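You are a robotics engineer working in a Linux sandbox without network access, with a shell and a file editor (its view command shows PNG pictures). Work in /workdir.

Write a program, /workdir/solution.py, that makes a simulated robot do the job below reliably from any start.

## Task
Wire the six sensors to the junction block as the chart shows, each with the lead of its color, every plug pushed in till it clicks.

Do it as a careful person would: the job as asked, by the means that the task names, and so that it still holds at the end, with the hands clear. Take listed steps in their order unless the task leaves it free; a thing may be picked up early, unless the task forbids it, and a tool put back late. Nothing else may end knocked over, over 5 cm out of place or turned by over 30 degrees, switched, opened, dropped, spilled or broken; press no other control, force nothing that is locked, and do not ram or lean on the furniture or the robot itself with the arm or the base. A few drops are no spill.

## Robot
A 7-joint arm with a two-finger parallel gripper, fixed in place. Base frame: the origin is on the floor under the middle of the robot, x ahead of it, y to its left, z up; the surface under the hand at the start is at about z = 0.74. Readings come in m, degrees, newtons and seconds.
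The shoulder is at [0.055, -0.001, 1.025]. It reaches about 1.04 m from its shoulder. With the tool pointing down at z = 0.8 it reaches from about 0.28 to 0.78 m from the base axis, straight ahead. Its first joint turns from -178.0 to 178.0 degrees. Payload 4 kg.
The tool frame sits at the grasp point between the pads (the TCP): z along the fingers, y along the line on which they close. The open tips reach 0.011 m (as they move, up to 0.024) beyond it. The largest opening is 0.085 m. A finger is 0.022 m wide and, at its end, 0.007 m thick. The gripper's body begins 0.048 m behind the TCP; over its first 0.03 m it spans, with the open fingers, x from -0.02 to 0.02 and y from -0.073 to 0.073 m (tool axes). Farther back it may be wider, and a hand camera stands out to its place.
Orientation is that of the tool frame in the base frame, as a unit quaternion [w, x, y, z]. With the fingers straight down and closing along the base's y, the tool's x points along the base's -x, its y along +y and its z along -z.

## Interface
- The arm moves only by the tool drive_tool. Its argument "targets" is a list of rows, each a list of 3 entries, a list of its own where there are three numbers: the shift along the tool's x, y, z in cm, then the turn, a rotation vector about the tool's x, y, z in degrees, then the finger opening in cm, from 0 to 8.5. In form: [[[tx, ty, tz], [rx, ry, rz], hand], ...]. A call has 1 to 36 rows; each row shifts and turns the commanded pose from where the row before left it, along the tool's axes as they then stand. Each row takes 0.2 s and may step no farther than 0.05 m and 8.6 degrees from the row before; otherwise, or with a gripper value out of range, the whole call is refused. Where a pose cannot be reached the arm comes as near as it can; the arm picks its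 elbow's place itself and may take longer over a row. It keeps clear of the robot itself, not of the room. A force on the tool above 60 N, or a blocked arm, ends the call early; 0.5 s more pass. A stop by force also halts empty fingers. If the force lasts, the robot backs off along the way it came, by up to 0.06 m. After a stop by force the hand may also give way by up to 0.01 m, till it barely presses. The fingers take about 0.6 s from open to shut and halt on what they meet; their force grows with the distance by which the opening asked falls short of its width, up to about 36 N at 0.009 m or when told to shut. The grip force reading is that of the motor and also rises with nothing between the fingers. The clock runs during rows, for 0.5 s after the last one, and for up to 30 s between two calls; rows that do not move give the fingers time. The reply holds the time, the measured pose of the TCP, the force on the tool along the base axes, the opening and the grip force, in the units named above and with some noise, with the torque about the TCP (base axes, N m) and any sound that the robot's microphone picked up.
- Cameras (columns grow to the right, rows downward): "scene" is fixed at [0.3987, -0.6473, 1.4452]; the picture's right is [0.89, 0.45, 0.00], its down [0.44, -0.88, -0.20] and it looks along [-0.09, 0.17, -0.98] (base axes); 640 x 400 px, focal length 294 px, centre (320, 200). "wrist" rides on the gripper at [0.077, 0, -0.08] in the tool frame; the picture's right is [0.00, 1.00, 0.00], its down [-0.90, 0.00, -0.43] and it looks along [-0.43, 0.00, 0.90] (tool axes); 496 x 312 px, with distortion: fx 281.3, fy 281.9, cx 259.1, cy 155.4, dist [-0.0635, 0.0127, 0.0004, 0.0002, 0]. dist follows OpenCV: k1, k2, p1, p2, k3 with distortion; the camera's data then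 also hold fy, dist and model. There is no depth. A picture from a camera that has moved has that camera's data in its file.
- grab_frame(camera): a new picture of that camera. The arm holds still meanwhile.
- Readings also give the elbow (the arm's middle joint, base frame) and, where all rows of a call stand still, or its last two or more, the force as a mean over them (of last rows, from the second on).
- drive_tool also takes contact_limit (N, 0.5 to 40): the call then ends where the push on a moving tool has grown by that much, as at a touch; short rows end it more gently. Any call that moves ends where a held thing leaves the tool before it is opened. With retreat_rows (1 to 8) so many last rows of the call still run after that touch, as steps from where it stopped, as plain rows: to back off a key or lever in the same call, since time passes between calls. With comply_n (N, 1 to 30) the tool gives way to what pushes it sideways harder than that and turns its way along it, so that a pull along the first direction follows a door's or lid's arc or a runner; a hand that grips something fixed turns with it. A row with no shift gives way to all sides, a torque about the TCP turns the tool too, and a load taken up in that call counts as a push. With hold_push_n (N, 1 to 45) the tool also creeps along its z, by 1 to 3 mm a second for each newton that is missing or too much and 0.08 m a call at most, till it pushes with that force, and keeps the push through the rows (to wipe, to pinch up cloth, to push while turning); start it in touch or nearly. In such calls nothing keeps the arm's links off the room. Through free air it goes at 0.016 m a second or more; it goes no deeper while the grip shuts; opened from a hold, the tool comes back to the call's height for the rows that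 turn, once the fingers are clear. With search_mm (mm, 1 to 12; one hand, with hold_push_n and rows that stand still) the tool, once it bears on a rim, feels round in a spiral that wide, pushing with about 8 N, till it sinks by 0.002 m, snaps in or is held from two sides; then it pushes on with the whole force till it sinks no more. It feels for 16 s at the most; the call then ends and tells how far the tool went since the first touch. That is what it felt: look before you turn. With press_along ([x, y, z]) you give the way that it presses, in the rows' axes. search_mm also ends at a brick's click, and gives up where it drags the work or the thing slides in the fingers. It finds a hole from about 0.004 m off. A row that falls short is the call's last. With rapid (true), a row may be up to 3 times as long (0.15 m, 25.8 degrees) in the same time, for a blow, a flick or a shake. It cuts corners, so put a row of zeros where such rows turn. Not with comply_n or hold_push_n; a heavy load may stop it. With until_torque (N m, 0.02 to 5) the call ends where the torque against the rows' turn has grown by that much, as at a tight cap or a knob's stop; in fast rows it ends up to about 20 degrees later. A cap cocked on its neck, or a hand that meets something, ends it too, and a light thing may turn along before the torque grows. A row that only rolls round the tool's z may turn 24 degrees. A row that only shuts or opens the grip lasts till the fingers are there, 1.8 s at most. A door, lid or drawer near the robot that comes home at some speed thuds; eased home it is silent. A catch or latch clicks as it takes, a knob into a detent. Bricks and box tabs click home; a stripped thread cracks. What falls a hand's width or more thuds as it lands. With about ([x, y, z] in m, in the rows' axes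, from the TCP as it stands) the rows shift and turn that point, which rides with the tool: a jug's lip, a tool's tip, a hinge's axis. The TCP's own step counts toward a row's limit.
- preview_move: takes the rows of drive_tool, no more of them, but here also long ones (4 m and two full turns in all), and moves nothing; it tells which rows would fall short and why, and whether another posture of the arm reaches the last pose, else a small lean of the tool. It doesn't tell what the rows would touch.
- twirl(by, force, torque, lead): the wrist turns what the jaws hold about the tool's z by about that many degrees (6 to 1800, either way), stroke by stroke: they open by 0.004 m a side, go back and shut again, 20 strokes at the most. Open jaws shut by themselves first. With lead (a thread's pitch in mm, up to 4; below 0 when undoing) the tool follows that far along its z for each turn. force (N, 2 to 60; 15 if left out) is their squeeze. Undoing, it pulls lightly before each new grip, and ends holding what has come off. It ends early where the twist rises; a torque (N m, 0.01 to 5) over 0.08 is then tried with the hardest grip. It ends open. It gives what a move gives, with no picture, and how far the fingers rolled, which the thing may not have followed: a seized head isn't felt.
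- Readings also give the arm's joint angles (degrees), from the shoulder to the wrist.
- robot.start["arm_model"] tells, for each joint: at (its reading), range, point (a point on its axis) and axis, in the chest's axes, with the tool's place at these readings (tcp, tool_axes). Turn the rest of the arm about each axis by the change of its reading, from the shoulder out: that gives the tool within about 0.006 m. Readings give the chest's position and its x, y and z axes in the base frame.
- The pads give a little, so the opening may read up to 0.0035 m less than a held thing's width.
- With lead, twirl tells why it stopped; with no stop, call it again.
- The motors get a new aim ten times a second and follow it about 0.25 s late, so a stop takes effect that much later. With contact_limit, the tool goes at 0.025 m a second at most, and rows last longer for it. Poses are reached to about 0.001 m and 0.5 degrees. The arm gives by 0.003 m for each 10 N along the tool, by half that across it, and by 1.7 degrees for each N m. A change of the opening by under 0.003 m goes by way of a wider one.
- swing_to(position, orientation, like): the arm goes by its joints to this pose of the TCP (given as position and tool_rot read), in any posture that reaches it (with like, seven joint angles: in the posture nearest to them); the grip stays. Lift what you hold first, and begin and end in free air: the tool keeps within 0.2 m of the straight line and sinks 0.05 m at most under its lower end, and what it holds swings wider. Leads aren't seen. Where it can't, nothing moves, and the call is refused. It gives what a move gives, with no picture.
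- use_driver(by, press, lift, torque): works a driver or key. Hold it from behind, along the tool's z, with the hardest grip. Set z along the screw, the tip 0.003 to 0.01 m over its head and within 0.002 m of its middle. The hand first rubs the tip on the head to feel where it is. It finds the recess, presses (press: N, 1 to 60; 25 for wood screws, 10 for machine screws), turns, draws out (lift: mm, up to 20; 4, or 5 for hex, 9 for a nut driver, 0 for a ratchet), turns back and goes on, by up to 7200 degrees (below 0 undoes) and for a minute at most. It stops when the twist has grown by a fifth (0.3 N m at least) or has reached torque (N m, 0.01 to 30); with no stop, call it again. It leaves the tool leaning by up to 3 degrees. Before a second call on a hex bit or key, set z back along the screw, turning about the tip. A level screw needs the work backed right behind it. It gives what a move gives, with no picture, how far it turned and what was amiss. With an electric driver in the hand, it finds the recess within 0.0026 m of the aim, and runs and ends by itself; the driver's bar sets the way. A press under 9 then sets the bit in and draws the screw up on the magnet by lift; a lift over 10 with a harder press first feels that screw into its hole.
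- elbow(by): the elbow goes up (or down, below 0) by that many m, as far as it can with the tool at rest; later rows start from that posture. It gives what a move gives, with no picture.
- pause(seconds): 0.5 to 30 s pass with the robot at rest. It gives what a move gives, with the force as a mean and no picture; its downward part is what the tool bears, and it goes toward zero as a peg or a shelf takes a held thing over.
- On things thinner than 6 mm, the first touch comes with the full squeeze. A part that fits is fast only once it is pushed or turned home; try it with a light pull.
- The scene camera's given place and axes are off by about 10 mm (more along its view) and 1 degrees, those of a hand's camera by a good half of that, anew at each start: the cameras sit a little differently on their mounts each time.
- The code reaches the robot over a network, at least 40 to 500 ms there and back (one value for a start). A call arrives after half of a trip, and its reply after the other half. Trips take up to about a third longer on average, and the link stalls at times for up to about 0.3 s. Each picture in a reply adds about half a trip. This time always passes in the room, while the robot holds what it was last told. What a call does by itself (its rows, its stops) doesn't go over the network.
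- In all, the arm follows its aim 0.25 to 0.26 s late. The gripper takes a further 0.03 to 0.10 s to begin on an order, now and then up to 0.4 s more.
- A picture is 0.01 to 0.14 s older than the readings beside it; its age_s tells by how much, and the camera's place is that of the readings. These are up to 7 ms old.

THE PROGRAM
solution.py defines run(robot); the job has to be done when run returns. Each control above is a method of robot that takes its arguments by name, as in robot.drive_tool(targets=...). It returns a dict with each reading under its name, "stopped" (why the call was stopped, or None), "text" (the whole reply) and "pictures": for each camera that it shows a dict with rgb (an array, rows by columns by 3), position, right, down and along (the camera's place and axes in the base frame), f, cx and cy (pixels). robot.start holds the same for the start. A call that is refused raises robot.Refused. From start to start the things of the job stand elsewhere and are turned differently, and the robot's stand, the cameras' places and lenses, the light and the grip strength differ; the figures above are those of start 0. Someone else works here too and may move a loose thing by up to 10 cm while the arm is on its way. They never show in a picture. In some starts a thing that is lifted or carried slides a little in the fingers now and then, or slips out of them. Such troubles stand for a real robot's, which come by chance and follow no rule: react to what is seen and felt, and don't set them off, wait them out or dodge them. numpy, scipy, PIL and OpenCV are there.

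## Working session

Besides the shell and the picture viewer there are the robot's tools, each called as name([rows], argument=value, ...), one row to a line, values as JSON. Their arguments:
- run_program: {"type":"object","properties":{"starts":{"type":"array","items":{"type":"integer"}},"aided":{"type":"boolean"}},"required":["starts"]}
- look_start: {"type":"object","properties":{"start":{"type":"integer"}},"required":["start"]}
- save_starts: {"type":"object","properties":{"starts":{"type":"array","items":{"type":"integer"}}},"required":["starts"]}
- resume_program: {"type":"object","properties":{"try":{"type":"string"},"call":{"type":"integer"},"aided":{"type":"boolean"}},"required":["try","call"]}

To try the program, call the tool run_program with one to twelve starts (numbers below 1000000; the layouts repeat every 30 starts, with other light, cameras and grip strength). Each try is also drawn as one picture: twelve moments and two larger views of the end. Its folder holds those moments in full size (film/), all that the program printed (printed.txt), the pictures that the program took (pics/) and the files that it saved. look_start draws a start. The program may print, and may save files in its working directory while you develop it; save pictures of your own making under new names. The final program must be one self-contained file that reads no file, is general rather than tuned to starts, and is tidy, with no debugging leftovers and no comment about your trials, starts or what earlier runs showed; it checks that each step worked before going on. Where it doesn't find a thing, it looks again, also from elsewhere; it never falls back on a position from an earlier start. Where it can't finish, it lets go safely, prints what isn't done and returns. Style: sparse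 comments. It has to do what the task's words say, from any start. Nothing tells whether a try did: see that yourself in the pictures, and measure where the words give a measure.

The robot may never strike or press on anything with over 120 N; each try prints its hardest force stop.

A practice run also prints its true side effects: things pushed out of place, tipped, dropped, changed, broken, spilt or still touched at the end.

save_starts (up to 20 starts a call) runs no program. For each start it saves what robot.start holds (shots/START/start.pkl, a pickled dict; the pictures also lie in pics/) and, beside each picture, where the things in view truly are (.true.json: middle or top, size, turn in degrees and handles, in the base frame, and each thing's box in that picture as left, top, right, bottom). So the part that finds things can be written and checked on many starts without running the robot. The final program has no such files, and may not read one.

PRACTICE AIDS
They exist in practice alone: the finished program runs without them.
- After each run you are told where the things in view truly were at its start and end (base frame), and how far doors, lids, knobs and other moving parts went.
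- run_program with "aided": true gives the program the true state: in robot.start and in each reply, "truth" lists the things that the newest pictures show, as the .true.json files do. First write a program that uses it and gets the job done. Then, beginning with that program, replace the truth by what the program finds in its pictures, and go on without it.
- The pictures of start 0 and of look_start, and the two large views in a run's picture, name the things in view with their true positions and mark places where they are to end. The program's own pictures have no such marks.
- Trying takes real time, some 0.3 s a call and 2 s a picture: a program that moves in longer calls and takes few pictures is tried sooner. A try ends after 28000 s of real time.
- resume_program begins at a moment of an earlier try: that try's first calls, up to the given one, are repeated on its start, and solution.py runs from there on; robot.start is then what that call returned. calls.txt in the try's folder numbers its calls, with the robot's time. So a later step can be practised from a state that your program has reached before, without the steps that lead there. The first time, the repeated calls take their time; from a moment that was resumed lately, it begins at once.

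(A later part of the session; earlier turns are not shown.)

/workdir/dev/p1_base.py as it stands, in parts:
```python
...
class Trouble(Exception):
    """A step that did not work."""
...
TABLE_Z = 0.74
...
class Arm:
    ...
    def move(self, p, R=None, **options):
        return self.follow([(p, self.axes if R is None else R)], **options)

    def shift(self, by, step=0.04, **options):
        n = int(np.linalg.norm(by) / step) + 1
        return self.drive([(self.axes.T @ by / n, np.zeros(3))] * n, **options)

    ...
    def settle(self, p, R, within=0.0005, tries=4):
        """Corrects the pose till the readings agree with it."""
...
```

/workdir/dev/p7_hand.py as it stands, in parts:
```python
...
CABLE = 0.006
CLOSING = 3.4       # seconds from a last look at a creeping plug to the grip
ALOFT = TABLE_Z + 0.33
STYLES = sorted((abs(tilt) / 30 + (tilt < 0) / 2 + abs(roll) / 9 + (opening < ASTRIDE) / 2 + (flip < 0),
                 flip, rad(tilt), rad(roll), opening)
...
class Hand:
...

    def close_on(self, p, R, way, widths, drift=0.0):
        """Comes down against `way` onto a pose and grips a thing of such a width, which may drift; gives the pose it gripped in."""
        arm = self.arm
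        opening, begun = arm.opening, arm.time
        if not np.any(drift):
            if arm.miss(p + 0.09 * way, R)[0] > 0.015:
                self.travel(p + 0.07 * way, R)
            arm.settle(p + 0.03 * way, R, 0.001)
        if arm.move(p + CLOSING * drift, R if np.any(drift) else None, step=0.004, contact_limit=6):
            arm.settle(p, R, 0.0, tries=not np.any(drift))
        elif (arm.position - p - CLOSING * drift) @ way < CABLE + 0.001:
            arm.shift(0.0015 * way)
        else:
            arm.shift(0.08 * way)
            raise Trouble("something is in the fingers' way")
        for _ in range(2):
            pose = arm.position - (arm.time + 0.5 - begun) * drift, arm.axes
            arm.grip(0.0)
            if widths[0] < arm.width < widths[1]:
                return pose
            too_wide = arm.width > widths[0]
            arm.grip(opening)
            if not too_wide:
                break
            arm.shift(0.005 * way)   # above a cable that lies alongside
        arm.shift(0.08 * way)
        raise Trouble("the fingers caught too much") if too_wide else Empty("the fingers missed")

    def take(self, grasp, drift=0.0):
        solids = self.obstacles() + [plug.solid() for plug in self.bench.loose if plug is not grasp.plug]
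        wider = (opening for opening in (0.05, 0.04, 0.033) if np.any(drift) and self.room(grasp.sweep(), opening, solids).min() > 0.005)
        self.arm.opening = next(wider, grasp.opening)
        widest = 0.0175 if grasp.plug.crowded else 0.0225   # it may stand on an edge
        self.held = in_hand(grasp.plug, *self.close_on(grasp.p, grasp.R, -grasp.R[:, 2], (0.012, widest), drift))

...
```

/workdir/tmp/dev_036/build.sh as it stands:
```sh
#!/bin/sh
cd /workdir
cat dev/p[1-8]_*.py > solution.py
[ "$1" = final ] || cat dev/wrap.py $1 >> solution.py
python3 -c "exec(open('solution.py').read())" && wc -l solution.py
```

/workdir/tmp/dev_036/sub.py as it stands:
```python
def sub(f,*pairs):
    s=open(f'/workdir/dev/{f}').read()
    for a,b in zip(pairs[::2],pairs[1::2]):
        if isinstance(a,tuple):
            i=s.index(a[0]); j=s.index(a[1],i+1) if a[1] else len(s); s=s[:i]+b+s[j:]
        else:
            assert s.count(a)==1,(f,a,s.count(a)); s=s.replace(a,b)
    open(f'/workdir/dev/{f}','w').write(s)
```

```bash
cd /workdir; cat dev/p1_base.py; cat dev/p6_bench.py; sed -n 272,290p dev/p8_job.py
```

```text
"""Wires six sensors to a junction block as the chart behind them shows."""
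from contextlib import suppress
from itertools import chain, combinations, permutations, product

import cv2
import numpy as np
from scipy import ndimage
from scipy.optimize import least_squares, linear_sum_assignment, minimize
from scipy.spatial import ConvexHull, cKDTree
from scipy.spatial.transform import Rotation, Slerp

UP = np.array([0.0, 0.0, 1.0])
rad = np.radians


class Trouble(Exception):
    """A step that did not work."""


class Empty(Trouble):
    """The fingers closed on nothing."""


# ---------------------------------------------------------------- geometry

def unit(v):
    v = np.asarray(v, float)
    return v / np.linalg.norm(v)


def heading(yaw):
    return np.array([np.cos(yaw), np.sin(yaw), 0.0])


def bearing(v):
    return float(np.arctan2(v[1], v[0]))


def wrap(angle):
    return (angle + np.pi) % (2 * np.pi) - np.pi


def turn(rotvec):
    return cv2.Rodrigues(np.asarray(rotvec, float))[0]


def rotvec(matrix):
    return Rotation.from_matrix(matrix).as_rotvec()


def tool_axes(yaw, tilt=0.0):
    """Fingers down and leaning by tilt toward yaw, the camera on that side."""
    z = np.sin(tilt) * heading(yaw) - np.cos(tilt) * UP
    x = np.cos(tilt) * heading(yaw) + np.sin(tilt) * UP
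    return np.column_stack([x, np.cross(z, x), z])


def box(origin, across, along, xs, ys, zs):
    return np.array([origin + x * across + y * along + z * UP for x, y, z in product(xs, ys, zs)])


class Solid:
    """A convex thing to keep clear of; `looks` names the tints it may be mistaken for."""

    def __init__(self, corners, looks=()):
        self.corners, self.looks = corners, looks
        self.planes = ConvexHull(corners).equations

    def distance(self, points):
        return (points @ self.planes[:, :3].T + self.planes[:, 3]).max(-1)

    def outward(self, point):
        return self.planes[np.argmax(self.planes @ [*point, 1]), :3]


def climb(score, steps):
    """The offsets from zero at which score is highest, and its value there."""
    steps = np.array(steps, float)
    x = np.zeros(len(steps))
    for size in (1.0, 0.4):
        simplex = x + size * np.vstack([np.zeros(len(x)), np.eye(len(x))])
        result = minimize(lambda y: -score(y * steps), x, method="Nelder-Mead",
                          options=dict(initial_simplex=simplex, xatol=0.04, fatol=np.inf, maxfev=60 * len(x)))
        x = result.x
    return x * steps, -result.fun


# --------------------------------------------------------------------- arm

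FINGER_TIP = 0.0243   # beyond the TCP, when nearly shut
TABLE_Z = 0.74


def finger(opening, side):
    """Four corners at each of five cross-sections of a finger, from its tip back, in tool axes."""
    gap, back = opening / 2, 0.0133 * (opening / 0.085) ** 3
    sections = [(0.011, gap, gap + 0.0075, FINGER_TIP - back), (0.012, gap, gap + 0.013, 0.013 - back),
                (0.014, gap, gap + 0.016, -0.005 - back), (0.02, gap - 0.005, gap + 0.033, -0.027 - back),
                (0.02, 0.0, 0.066 + 0.15 * gap, -0.068 - back)]
    return np.array([[(a * x, side * y, z) for a in (-1, 1) for y in (inner, outer)] for x, inner, outer, z in sections])


def hand_balls(opening):
    """Middles (tool axes) and radii of balls that cover the fingers, the cameras and the wrist."""
    ends = np.array([finger(opening, side) for side in (-1, 1)])
    cuts = np.concatenate([ends[:, :-1] * s + ends[:, 1:] * (1 - s) for s in np.linspace(0, 1, 5)])
    rim = [np.outer((a, 1 - a), (b, 1 - b)).ravel() for a, b in product(np.linspace(0, 1, 5), (0, 0.5, 1)) if a % 1 * (b % 1) == 0]
    fingers = (np.array(rim) @ cuts).reshape(-1, 3)
    rest = np.array([(0, 0, -z, 0.043) for z in np.arange(0.1, 0.32, 0.035)]
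                    + [(0.05, 0, -0.1, 0.022), (0.085, 0, -0.093, 0.026), (-0.055, 0, -0.13, 0.025),
                       (0.06, -0.03, -0.18, 0.028), (0.06, 0.03, -0.18, 0.028)])
    return np.vstack([fingers, rest[:, :3]]), np.concatenate([np.zeros(len(fingers)), rest[:, 3]])


def cylindrical(p, R):
    """A pose as bearing, radius, height, yaw against the bearing, and lean."""
    side = bearing(p)
    R = turn(-side * UP) @ R
    hinge = np.cross(-UP, R[:, 2])
    lean = hinge * np.arccos(np.clip(-R[2, 2], -1, 1)) / max(np.linalg.norm(hinge), 1e-9)
    return np.array([side, np.hypot(p[0], p[1]), p[2], bearing(turn(-lean) @ R[:, 0]), lean[0], lean[1]])


def route(stops):
    """Poses from stop to stop that go round the robot and keep the last joint off its limit."""
    poses = []
    for start, goal in zip(stops, stops[1:]):
        a, b = cylindrical(*start), cylindrical(*goal)
        n = int(max(np.linalg.norm(goal[0] - start[0]) / 0.035, np.abs(b - a)[3:].max() / 0.11)) + 1
        for side, r, z, yaw, *lean in np.linspace(a, b, n + 1)[1:]:
            poses.append((r * heading(side) + z * UP, turn(side * UP) @ turn([*lean, 0]) @ tool_axes(yaw)))
    return poses


class Kinematics:
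    def __init__(self, start):
        model = start["arm_model"]
        chest = np.array(start["chest position"])
        frame = np.array(start["chest axes"]).T
        self.at = rad(model["at"])
        self.low, self.high = rad(model["range"]).T
        self.points = np.array(model["point"]) @ frame.T + chest
        self.axes = np.array([unit(frame @ a) for a in model["axis"]])
        self.tcp = frame @ model["tcp"] + chest
        self.tool = Rotation.from_matrix(frame @ np.array(model["tool_axes"]).T).as_matrix()

    def forward(self, q):
        R, t = np.eye(3), np.zeros(3)
        points, axes = [], []
        for point, axis, angle in zip(self.points, self.axes, q - self.at):
            points.append(R @ point + t)
            axes.append(R @ axis)
            R = R @ turn(axis * angle)
            t = points[-1] - R @ point
        p = R @ self.tcp + t
        axes = np.array(axes)
        return p, R @ self.tool, np.hstack([np.cross(axes, p - np.array(points)), axes]).T, points

    def solve(self, p, R, margin=rad(4)):
        """Joint angles with the elbow up that reach the pose, or None."""
        side = bearing(p - 0.3 * R[:, 2])
        q = np.array([side, 0.7, 0.0, 1.5, 0.0, 0.6, wrap(bearing(R[:, 1]) + np.pi / 2 - side)])
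        low, high = self.low + margin, self.high - margin
        low[3] = max(low[3], rad(18))
        weights = np.array([1.0, 1.0, 0.3, 1.0, 0.5, 1.0, 1.0])
        for _ in range(60):
            at, axes, J, _ = self.forward(q)
            error = np.concatenate([p - at, 0.3 * rotvec(R @ axes.T)])
            if np.linalg.norm(error) < 5e-4:
                return q
            J[3:] *= 0.3
            free = weights.copy()
            for _ in range(2):
                step = free * (J.T @ np.linalg.solve((J * free) @ J.T + 1e-4 * np.eye(6), error))
                free[((q <= low) & (step < 0)) | ((q >= high) & (step > 0))] = 0
            q = np.clip(q + step * min(1.0, 0.4 / max(np.abs(step).max(), 1e-9)), low, high)
        return None

    def forearm(self, q):
        points = self.forward(q)[3]
        return np.linspace(points[3], points[5], 8)

    @staticmethod
    def stable(q):
        """Whether the elbow is up and ahead of the shoulder; rows keep such a posture."""
        return q is not None and q[1] > rad(7) and abs(q[2]) < rad(75)

    def near(self, p, R):
        """The pose itself or else one close to it that a stable posture reaches."""
        outward = heading(bearing(p))
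        shifts = (0, -0.05, -0.1, -0.15) + (0.05, 0.1) * bool(p[2] > TABLE_Z + 0.3)
        for lean, shift in sorted(product(range(-60, 61, 10), shifts), key=lambda x: abs(x[0]) + 500 * abs(x[1])):
            pose = p + shift * outward, turn(rad(lean) * np.cross(outward, UP)) @ R
            if self.stable(self.solve(*pose)):
                return pose
        return p, R


class Arm:
    """Drives the tool to poses in the base frame."""

    def __init__(self, robot):
        self.robot = robot
        self.kinematics = Kinematics(robot.start)
        self.sounds = []
        self.read(robot.start)
        self.opening = min(0.085, self.width)

    def read(self, reply):
        self.reply, self.time = reply, reply["time_s"]
        self.position = np.array(reply["position"], float)
        w, x, y, z = reply["tool_rot"]
        self.axes = Rotation.from_quat([x, y, z, w]).as_matrix()
        self.force = np.array(reply.get("mean force", reply["contact_force"]), float)
        self.width, self.joints = reply["width"], rad(reply["joint angles"])
        if reply.get("heard"):
            self.sounds.append(str(reply["heard"]))
        return reply

    def clicked(self):
        return any("snap" in sound or "click" in sound for sound in self.sounds)

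    def drive(self, rows, rest=0, **options):
        """Runs rows of (shift, turn); tells whether all of them ran."""
        rows = [[(100 * np.asarray(shift)).tolist(), np.degrees(spin).tolist(), 100 * self.opening]
                for shift, spin in list(rows) + [(np.zeros(3), np.zeros(3))] * rest]
        for i in range(0, len(rows), 36):
            reply = self.read(self.robot.drive_tool(targets=rows[i:i + 36], **options))
            if reply["stopped"] or "out of reach" in reply["text"]:
                return False
        return True

    def follow(self, poses, step=0.04, swivel=8.0, **options):
        rows, p0, R0 = [], self.position, self.axes
        for p, R in poses:
            spin = rotvec(R0.T @ R)
            n = int(max(np.linalg.norm(p - p0) / step, np.degrees(np.linalg.norm(spin)) / swivel)) + 1
            rows += [((R0 @ turn(spin * i / n)).T @ (p - p0) / n, spin / n) for i in range(n)]
            p0, R0 = p, R
        return self.drive(rows, **options)

    def glide(self, poses, step):
        """Follows the poses with soft starts and stops, so that what hangs from the hand doesn't swing."""
        places, axes = zip((self.position, self.axes), *poses)
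        turns = Rotation.from_matrix(np.array(axes))
        rows = np.maximum(np.linalg.norm(np.diff(places, axis=0), axis=1) / step, (turns[:-1].inv() * turns[1:]).magnitude() / rad(5))
        marks = np.cumsum([0, *(rows + 1e-6)])
        calls = int(marks[-1] / 29) + 1
        progress = np.cumsum(np.tile(np.convolve(np.ones(int(marks[-1] / calls) + 1), np.ones(6)), calls))
        for times in np.split(progress / progress[-1] * marks[-1], calls):
            between = np.column_stack([np.interp(times, marks, x) for x in np.transpose(places)])
            if not self.follow(zip(between, Slerp(marks, turns)(times).as_matrix())):
                return False
        return True

    def move(self, p, R=None, **options):
        return self.follow([(p, self.axes if R is None else R)], **options)

    def shift(self, by, step=0.04, **options):
        n = int(np.linalg.norm(by) / step) + 1
        return self.drive([(self.axes.T @ by / n, np.zeros(3))] * n, **options)

    def miss(self, p, R):
        return np.linalg.norm(p - self.position), np.degrees(np.linalg.norm(rotvec(R @ self.axes.T)))

    def settle(self, p, R, within=0.0005, tries=4):
        """Corrects the pose till the readings agree with it."""
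        for _ in range(tries):
            off, askew = self.miss(p, R)
            if off < within and askew < 0.5:
                break
            self.move(p, R if askew > 0.4 else self.axes, step=0.02, rest=1)
        off, askew = self.miss(p, R)
        return off < 0.003 and askew < 2

    def grip(self, opening):
        self.opening = opening
        self.drive([], rest=2)

    def swing(self, p, R):
        q = self.kinematics.solve(p, R)
        if q is None:
            return False
        x, y, z, w = Rotation.from_matrix(R).as_quat().tolist()
        try:
            self.read(self.robot.swing_to(position=p.tolist(), orientation=[w, x, y, z], like=np.degrees(q).tolist()))
        except self.robot.Refused:
            return False
        return self.miss(p, R)[0] < 0.01


# ------------------------------------------------------------------- bench

class Bench:
    """What is known of the workplace; u goes along the rail to the right, v inward from the sockets."""

    CELL, SIZE = 0.00125, (1.6, 1.0)
    SIDE, FRONT = 0.6, -0.19   # the table's edges; colours beyond them are floor markings

    def __init__(self, rows, chart):
        self.rows, self.chart = {row.kind: row for row in rows}, chart
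        self.origin = np.array([*np.mean([row.sockets for row in rows], (0, 1))[:2], TABLE_Z])
        self.along = unit((rows[1].centre - rows[0].centre) * [1, 1, 0])
        self.inward = np.cross(UP, self.along)
        self.yaw = bearing(self.inward)
        self.seated = {}   # (colour, row's kind): plug
        self.loose = []
        self.cells = grid(self.place(0, 0.1, 0.004), self.along, self.inward, self.SIZE, self.CELL)
        self.layers = {name: np.zeros(self.cells.shape[:2], np.float32) for name in (*COLOURS, "table")}
        self.trust = np.zeros(self.cells.shape[:2], np.float32)

    def place(self, u, v, height=0.0):
        return self.origin + u * self.along + v * self.inward + height * UP

    def local(self, points):
        return (points - self.origin) @ np.array([self.along, self.inward, UP]).T

    def fixtures(self):
        return [solid for row in self.rows.values() for solid in row.solids()] + ([self.chart.solid()] if self.chart else [])

    def solids(self):
        return self.fixtures() + [plug.solid() for plug in self.seated.values()]

    def ends_done(self, colour):
        return [kind for kind in self.rows if (colour, kind) in self.seated]

    def record(self, views, colours):
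        """Enters views from above in the map and in the list of loose plugs."""
        self.trust -= 1
        found = []
        for view in views:
            rays = self.cells - view.position
            trust = 1 - 0.9 * rays[..., 2] / np.linalg.norm(rays, axis=2)
            better = (trust > self.trust) & (view.sample(view.clear["table"], self.cells) > 0.99)
            self.trust[better] = trust[better]
            for name, layer in self.layers.items():
                layer[better] = view.sample(view.maps[name], self.cells)[better]
            below, size = view.on_level(view.centre, TABLE_Z), 2.2 * (view.position[2] - TABLE_Z)
            for plug in (plug for colour in colours for plug in plugs_in(view, colour, below, size)):
                u, v, _ = self.local(plug.centre)
                if abs(u) < self.SIDE + 0.1 * plug.plain() and self.FRONT < v < 0.55:
                    found.append((np.linalg.norm(plug.centre - view.position) + (plug.nose < 0.3), plug.inspect(view)))
        for colour in COLOURS:
            self.layers[colour][:round((self.FRONT - 0.1 + self.SIZE[1] / 2) / self.CELL)] = 0
        self.loose = [plug for plug in self.loose if plug.colour in colours
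                      and not any(view.shows(plug.at([(-0.025, 0, 0), (0.04, 0, 0)])) for view in views)]
        self.note([plug for _, plug in sorted(found, key=lambda item: item[0])])

    def note(self, plugs):
        """Adds loose plugs; of those in one place, the first counts."""
        known, self.loose = self.loose, []
        for plug in plugs + known:
            if all(np.linalg.norm(plug.centre - other.centre) > 0.012 for other in self.loose):
                self.loose.append(plug)

    def forget(self, colour):
        self.loose = [plug for plug in self.loose if plug.colour != colour]

    def read(self, image, points):
        cells = (self.local(points)[..., :2] - [0, 0.1] + np.array(self.SIZE) / 2) / self.CELL
        return ndimage.map_coordinates(image, [cells[..., 1], cells[..., 0]], order=1)

    def pieces(self, colour):
        """The cells of each stretch of a lead that shows on the table."""
        labels, count = ndimage.label(self.layers[colour] > 0.25, np.ones((3, 3)))
        pieces = []
        for k, window in enumerate(ndimage.find_objects(labels), 1):
            cells = np.argwhere(labels[window] == k) + [window[0].start, window[1].start]
            if 30 < len(cells) < 5000 and self.layers[colour][tuple(cells.T)].max() > 0.75:
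                ring = np.clip(cells[::4, None] + [(-8, 0), (8, 0), (0, -8), (0, 8)], 0, np.array(labels.shape) - 1)
                if self.layers["table"][ring[..., 0], ring[..., 1]].mean() > 0.2:
                    pieces.append(cells)
        return pieces

    def covered_by(self, colour, others):
        """How often other leads cross over this one."""
        above = ndimage.maximum_filter(sum((self.layers[other] for other in others), 0 * self.trust), 3)
        count = 0
        for a, b in combinations(self.pieces(colour), 2):
            gaps, nearest = cKDTree(a).query(b)
            line = np.linspace(a[nearest[gaps.argmin()]], b[gaps.argmin()], 9)[2:-2]
            count += gaps.min() * self.CELL < 0.035 and ndimage.map_coordinates(above, line.T, order=1).mean() > 0.3
        return count

    def extent(self, colour):
        """u and v of what shows of a lead."""
        return self.local(self.cells[tuple(np.vstack(self.pieces(colour) + [np.zeros((0, 2), int)]).T)])[:, :2]

    def plugs(self, colour):
        """The loose plugs of a colour that were seen plainly."""
        return [plug for plug in self.loose if plug.colour == colour and plug.plain()]

    def heads(self, colour):
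        """Where a loose lead's plugs are, also those that lie too close together to be told apart."""
        thick = ndimage.uniform_filter(self.layers[colour], 13) > 0.93
        lumps = [self.cells[tuple(cells[thick[tuple(cells.T)]].T)] for cells in self.pieces(colour)]
        return [plug.centre for plug in self.plugs(colour)] + [lump.mean(0) for lump in lumps if len(lump)]

    def peril(self, colour):
        """From 0 to 1, how near a lead lies or points to a side of the table; once touched, it tends to slide plugs first."""
        ends = [self.local(plug.at([s, 0, 0]))[0] for plug in self.plugs(colour) for s in (0.15, -0.22)]
        return ramp(np.abs(ends).max(initial=0), self.SIDE - 0.17, self.SIDE)

    def clutter(self, colour):
        """A map of how near other leads and the table's edges are once this lead is lifted."""
        own = ndimage.maximum_filter(self.layers[colour], 7)
        others = [other for other in COLOURS if other != colour]
        bare = np.clip(self.layers["table"] + own + sum(self.layers[other] for other in others), 0, 1)
        leads = sum(ramp(self.layers[other], 0.3, 0.7) * float(1 + 2.5 * self.peril(other)) for other in others)
        return cv2.GaussianBlur(leads, (0, 0), 23) + 3 * cv2.GaussianBlur(ndimage.minimum_filter(1 - bare, 13), (0, 0), 28)

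    def open_ahead(self, point, yaw):
        """Whether a plug there could slide on for a while without falling or getting under something."""
        ahead = point + 0.02 * UP + np.outer((0.06, 0.12, 0.18), heading(yaw))
        u, v, _ = self.local(ahead).T
        return abs(u).max() < self.SIDE - 0.08 and v.min() > -0.1 and min(solid.distance(ahead).min() for solid in self.solids()) > 0.025

    def spots(self, colour):
        """Places on the table, and how little room each offers."""
        points = grid(self.place(0, 0), self.along, self.inward, (1.08, 0.4), 0.02).reshape(-1, 3)
        room = np.min([solid.distance(points + 0.03 * UP) for solid in self.solids()], 0)
        forward = np.maximum(-0.06 - self.local(points)[:, 1], 0)
        return points, self.read(self.clutter(colour), points) + 4 * np.maximum(0.09 - room, 0) + 2 * forward
                line = Plug(colour, plug.centre, plug.axis + twin.axis)
                ahead, gap = np.array([line.axis, line.aside]) @ (twin.centre - plug.centre)
                if ahead > -0.008:
                    yield line.at([-0.037, np.sign(gap) * min(0.0, abs(gap) / 2 - 0.0107), -PLUG_HALF]), line.axis, PINCH

    def stretches(self, colour):
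        """Grips where a lead's cable lies by itself, those close behind a plug first."""
        bench = self.bench
        places = bench.extent(colour)
        points = bench.origin + places @ [bench.along, bench.inward]
        ways = np.min([np.linalg.norm(points - head, axis=1) for head in bench.heads(colour)] + [np.ones(len(points))], 0)
        cost = abs(ways - 0.065) + bench.read(bench.clutter(colour), points) + 0.3 * abs(abs(places[:, 0]) - 0.43)
        cost += np.random.default_rng(self.failures[colour]).uniform(0, 0.02, len(points))
        cost += 5 * np.maximum(np.linalg.norm(points[:, :2], axis=1) - 0.88, 0)
        for k in np.argsort(cost)[::9]:
            around = points[np.linalg.norm(points - points[k], axis=1) < 0.012]
            middle = around.mean(0)
            spread, axes = np.linalg.eigh(np.cov((around - middle)[:, :2].T, bias=True))
            along = heading(bearing(axes[:, 1]))
```

```bash
cd /workdir/dev; python3 - <<'EOF'
from sub import sub
sub('p7_hand.py',
'''    def close_on(self, p, R, way, widths, drift=0.0):''', '''    def close_on(self, p, R, way, widths, drift=STILL):''',
'''        opening, begun = arm.opening, arm.time
        if not np.any(drift):
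''', '''        opening, begun, goal, resting = arm.opening, arm.time, p + CLOSING * drift, not drift.any()
        if resting:
''',
'''        if arm.move(p + CLOSING * drift, R if np.any(drift) else None, step=0.004, contact_limit=6):
            arm.settle(p, R, 0.0, tries=not np.any(drift))
        elif (arm.position - p - CLOSING * drift) @ way < CABLE + 0.001:
            arm.shift(0.0015 * way)
        else:
            arm.shift(0.08 * way)
            raise Trouble("something is in the fingers' way")
''', '''        if not arm.move(goal, None if resting else R, step=0.004, contact_limit=6):
            if (arm.position - goal) @ way > CABLE + 0.001:
                arm.shift(0.08 * way)
                raise Trouble("something is in the fingers' way")
            arm.shift(0.0015 * way)
        elif resting:
            arm.settle(p, R, 0.0, tries=1)
''',
'''    def take(self, grasp, drift=0.0):''', '''    def take(self, grasp, drift=STILL):''',
'''if np.any(drift) and self.room''', '''if drift.any() and self.room''',
'''ALOFT = TABLE_Z + 0.33
''', '''STILL = np.zeros(3)
ALOFT = TABLE_Z + 0.33
''')
EOF
cd ..; dev/build.sh; cat dev/p5_plug.py | head -80; rm -rf tmp/dev_041; cp -r dev tmp/dev_041
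```

```text
1947 solution.py


# ------------------------------------------------------------------- plugs

PLUG_HALF = 0.0075     # half the side of its square body
PLUG_TIP = 0.035       # from the middle of the body
SEATED = 0.0244        # from the middle of the body to the socket's face
SIDE, TOP, SLEEVE, NOSE = 1, 2, 3, 4


class Plug:
    """centre is the middle of its body, axis points toward its tip."""

    def __init__(self, colour, centre, axis, above=UP):
        self.colour, self.centre, self.axis = colour, np.array(centre, float), unit(axis)
        self.aside = unit(np.cross(above, self.axis))
        self.above = np.cross(self.axis, self.aside)
        self.body = self.nose = self.fit = 0.0   # how plainly it was seen
        self.nose_hidden = False
        self.crowded = self.covered = False
        self.time = 0.0

    def credible(self):
        return self.body > 0.55 and self.nose > 0.3 or self.body > 0.78 and self.nose_hidden

    def plain(self):
        return self.body > 0.7 and self.nose > 0.45

    def at(self, points):
        return self.centre + np.asarray(points, float) @ np.array([self.axis, self.aside, self.above])

    def moved(self, along=0.0, aside=0.0, above=0.0, yaw=0.0, pitch=0.0):
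        axis = self.axis + np.tan(yaw) * self.aside + np.tan(pitch) * self.above
        return Plug(self.colour, self.at([along, aside, above]), axis, self.above)

    def carried(self, shift, R):
        return Plug(self.colour, shift + R @ self.centre, R @ self.axis, R @ self.above)

    def solid(self):
        corners = list(product((-0.028, SEATED), (-0.0085, 0.0085), (-0.0085, 0.0085)))
        return Solid(self.at(corners), (*COLOURS, "black"))

    def inspect(self, view):
        """Notes whether other things lie where the fingers go, or across its back."""
        rest = np.ones_like(view.clear["table"])
        view.blank(rest, self.at(list(product((-0.03, 0.036), (-0.009, 0.009), (-0.008, 0.009)))))
        foreign = sum(ramp(view.maps[name], 0.3, 0.7) for name in COLOURS if name != self.colour)
        beside = [(s, side * t, -0.003) for s in np.linspace(-0.013, 0.013, 14) for side in (-1, 1) for t in np.linspace(0.009, 0.021, 7)]
        back = [(s, t, PLUG_HALF) for s in np.linspace(-0.011, 0.011, 12) for t in (-0.004, 0, 0.004)]
        self.crowded = view.sample((foreign + ramp(view.maps[self.colour], 0.3, 0.7)) * rest, self.at([beside])).mean() > 0.025
        self.covered = view.sample(foreign, self.at([back])).mean() > 0.15
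        self.time = view.time
        return self


def plug_parts():
    """Convex parts of a plug, as (kind, corners)."""
    def tube(*rings):
        return np.array([(s, r * np.cos(a), r * np.sin(a)) for s, r in rings for a in np.arange(12) * np.pi / 6])

    edge = PLUG_HALF - 0.0015
    outline = [(y * a, z * b) for y, z in ((PLUG_HALF, edge), (edge, PLUG_HALF)) for a in (-1, 1) for b in (-1, 1)]
    return [(TOP, tube((-0.026, 0.0033), (-0.012, 0.005))),
            (SIDE, np.array([(s, y, z) for s in (-0.012, 0.0122) for y, z in outline])),
            (TOP, np.array(list(product((-0.012, 0.0122), (-0.007, 0.007), (PLUG_HALF,))))),
            (SLEEVE, tube((0.0122, 0.007), (0.025, 0.007))),
            (NOSE, tube((0.025, 0.00425), (PLUG_TIP, 0.00425)))]


PLUG_PARTS = plug_parts()


class Outline:
    """Compares a plug's outline with the piece of a picture around its expected place."""

    def __init__(self, view, plug, room=0.012):
        self.view = view
        corners = view.project(plug.at(list(product((-0.026 - room, PLUG_TIP + room), *[(-0.008 - room, 0.008 + room)] * 2))))
        pixel = np.linalg.norm(plug.centre - view.position) / view.focal[0]
        self.zoom, self.corner = pixel / 0.0004, corners.min(0)
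```

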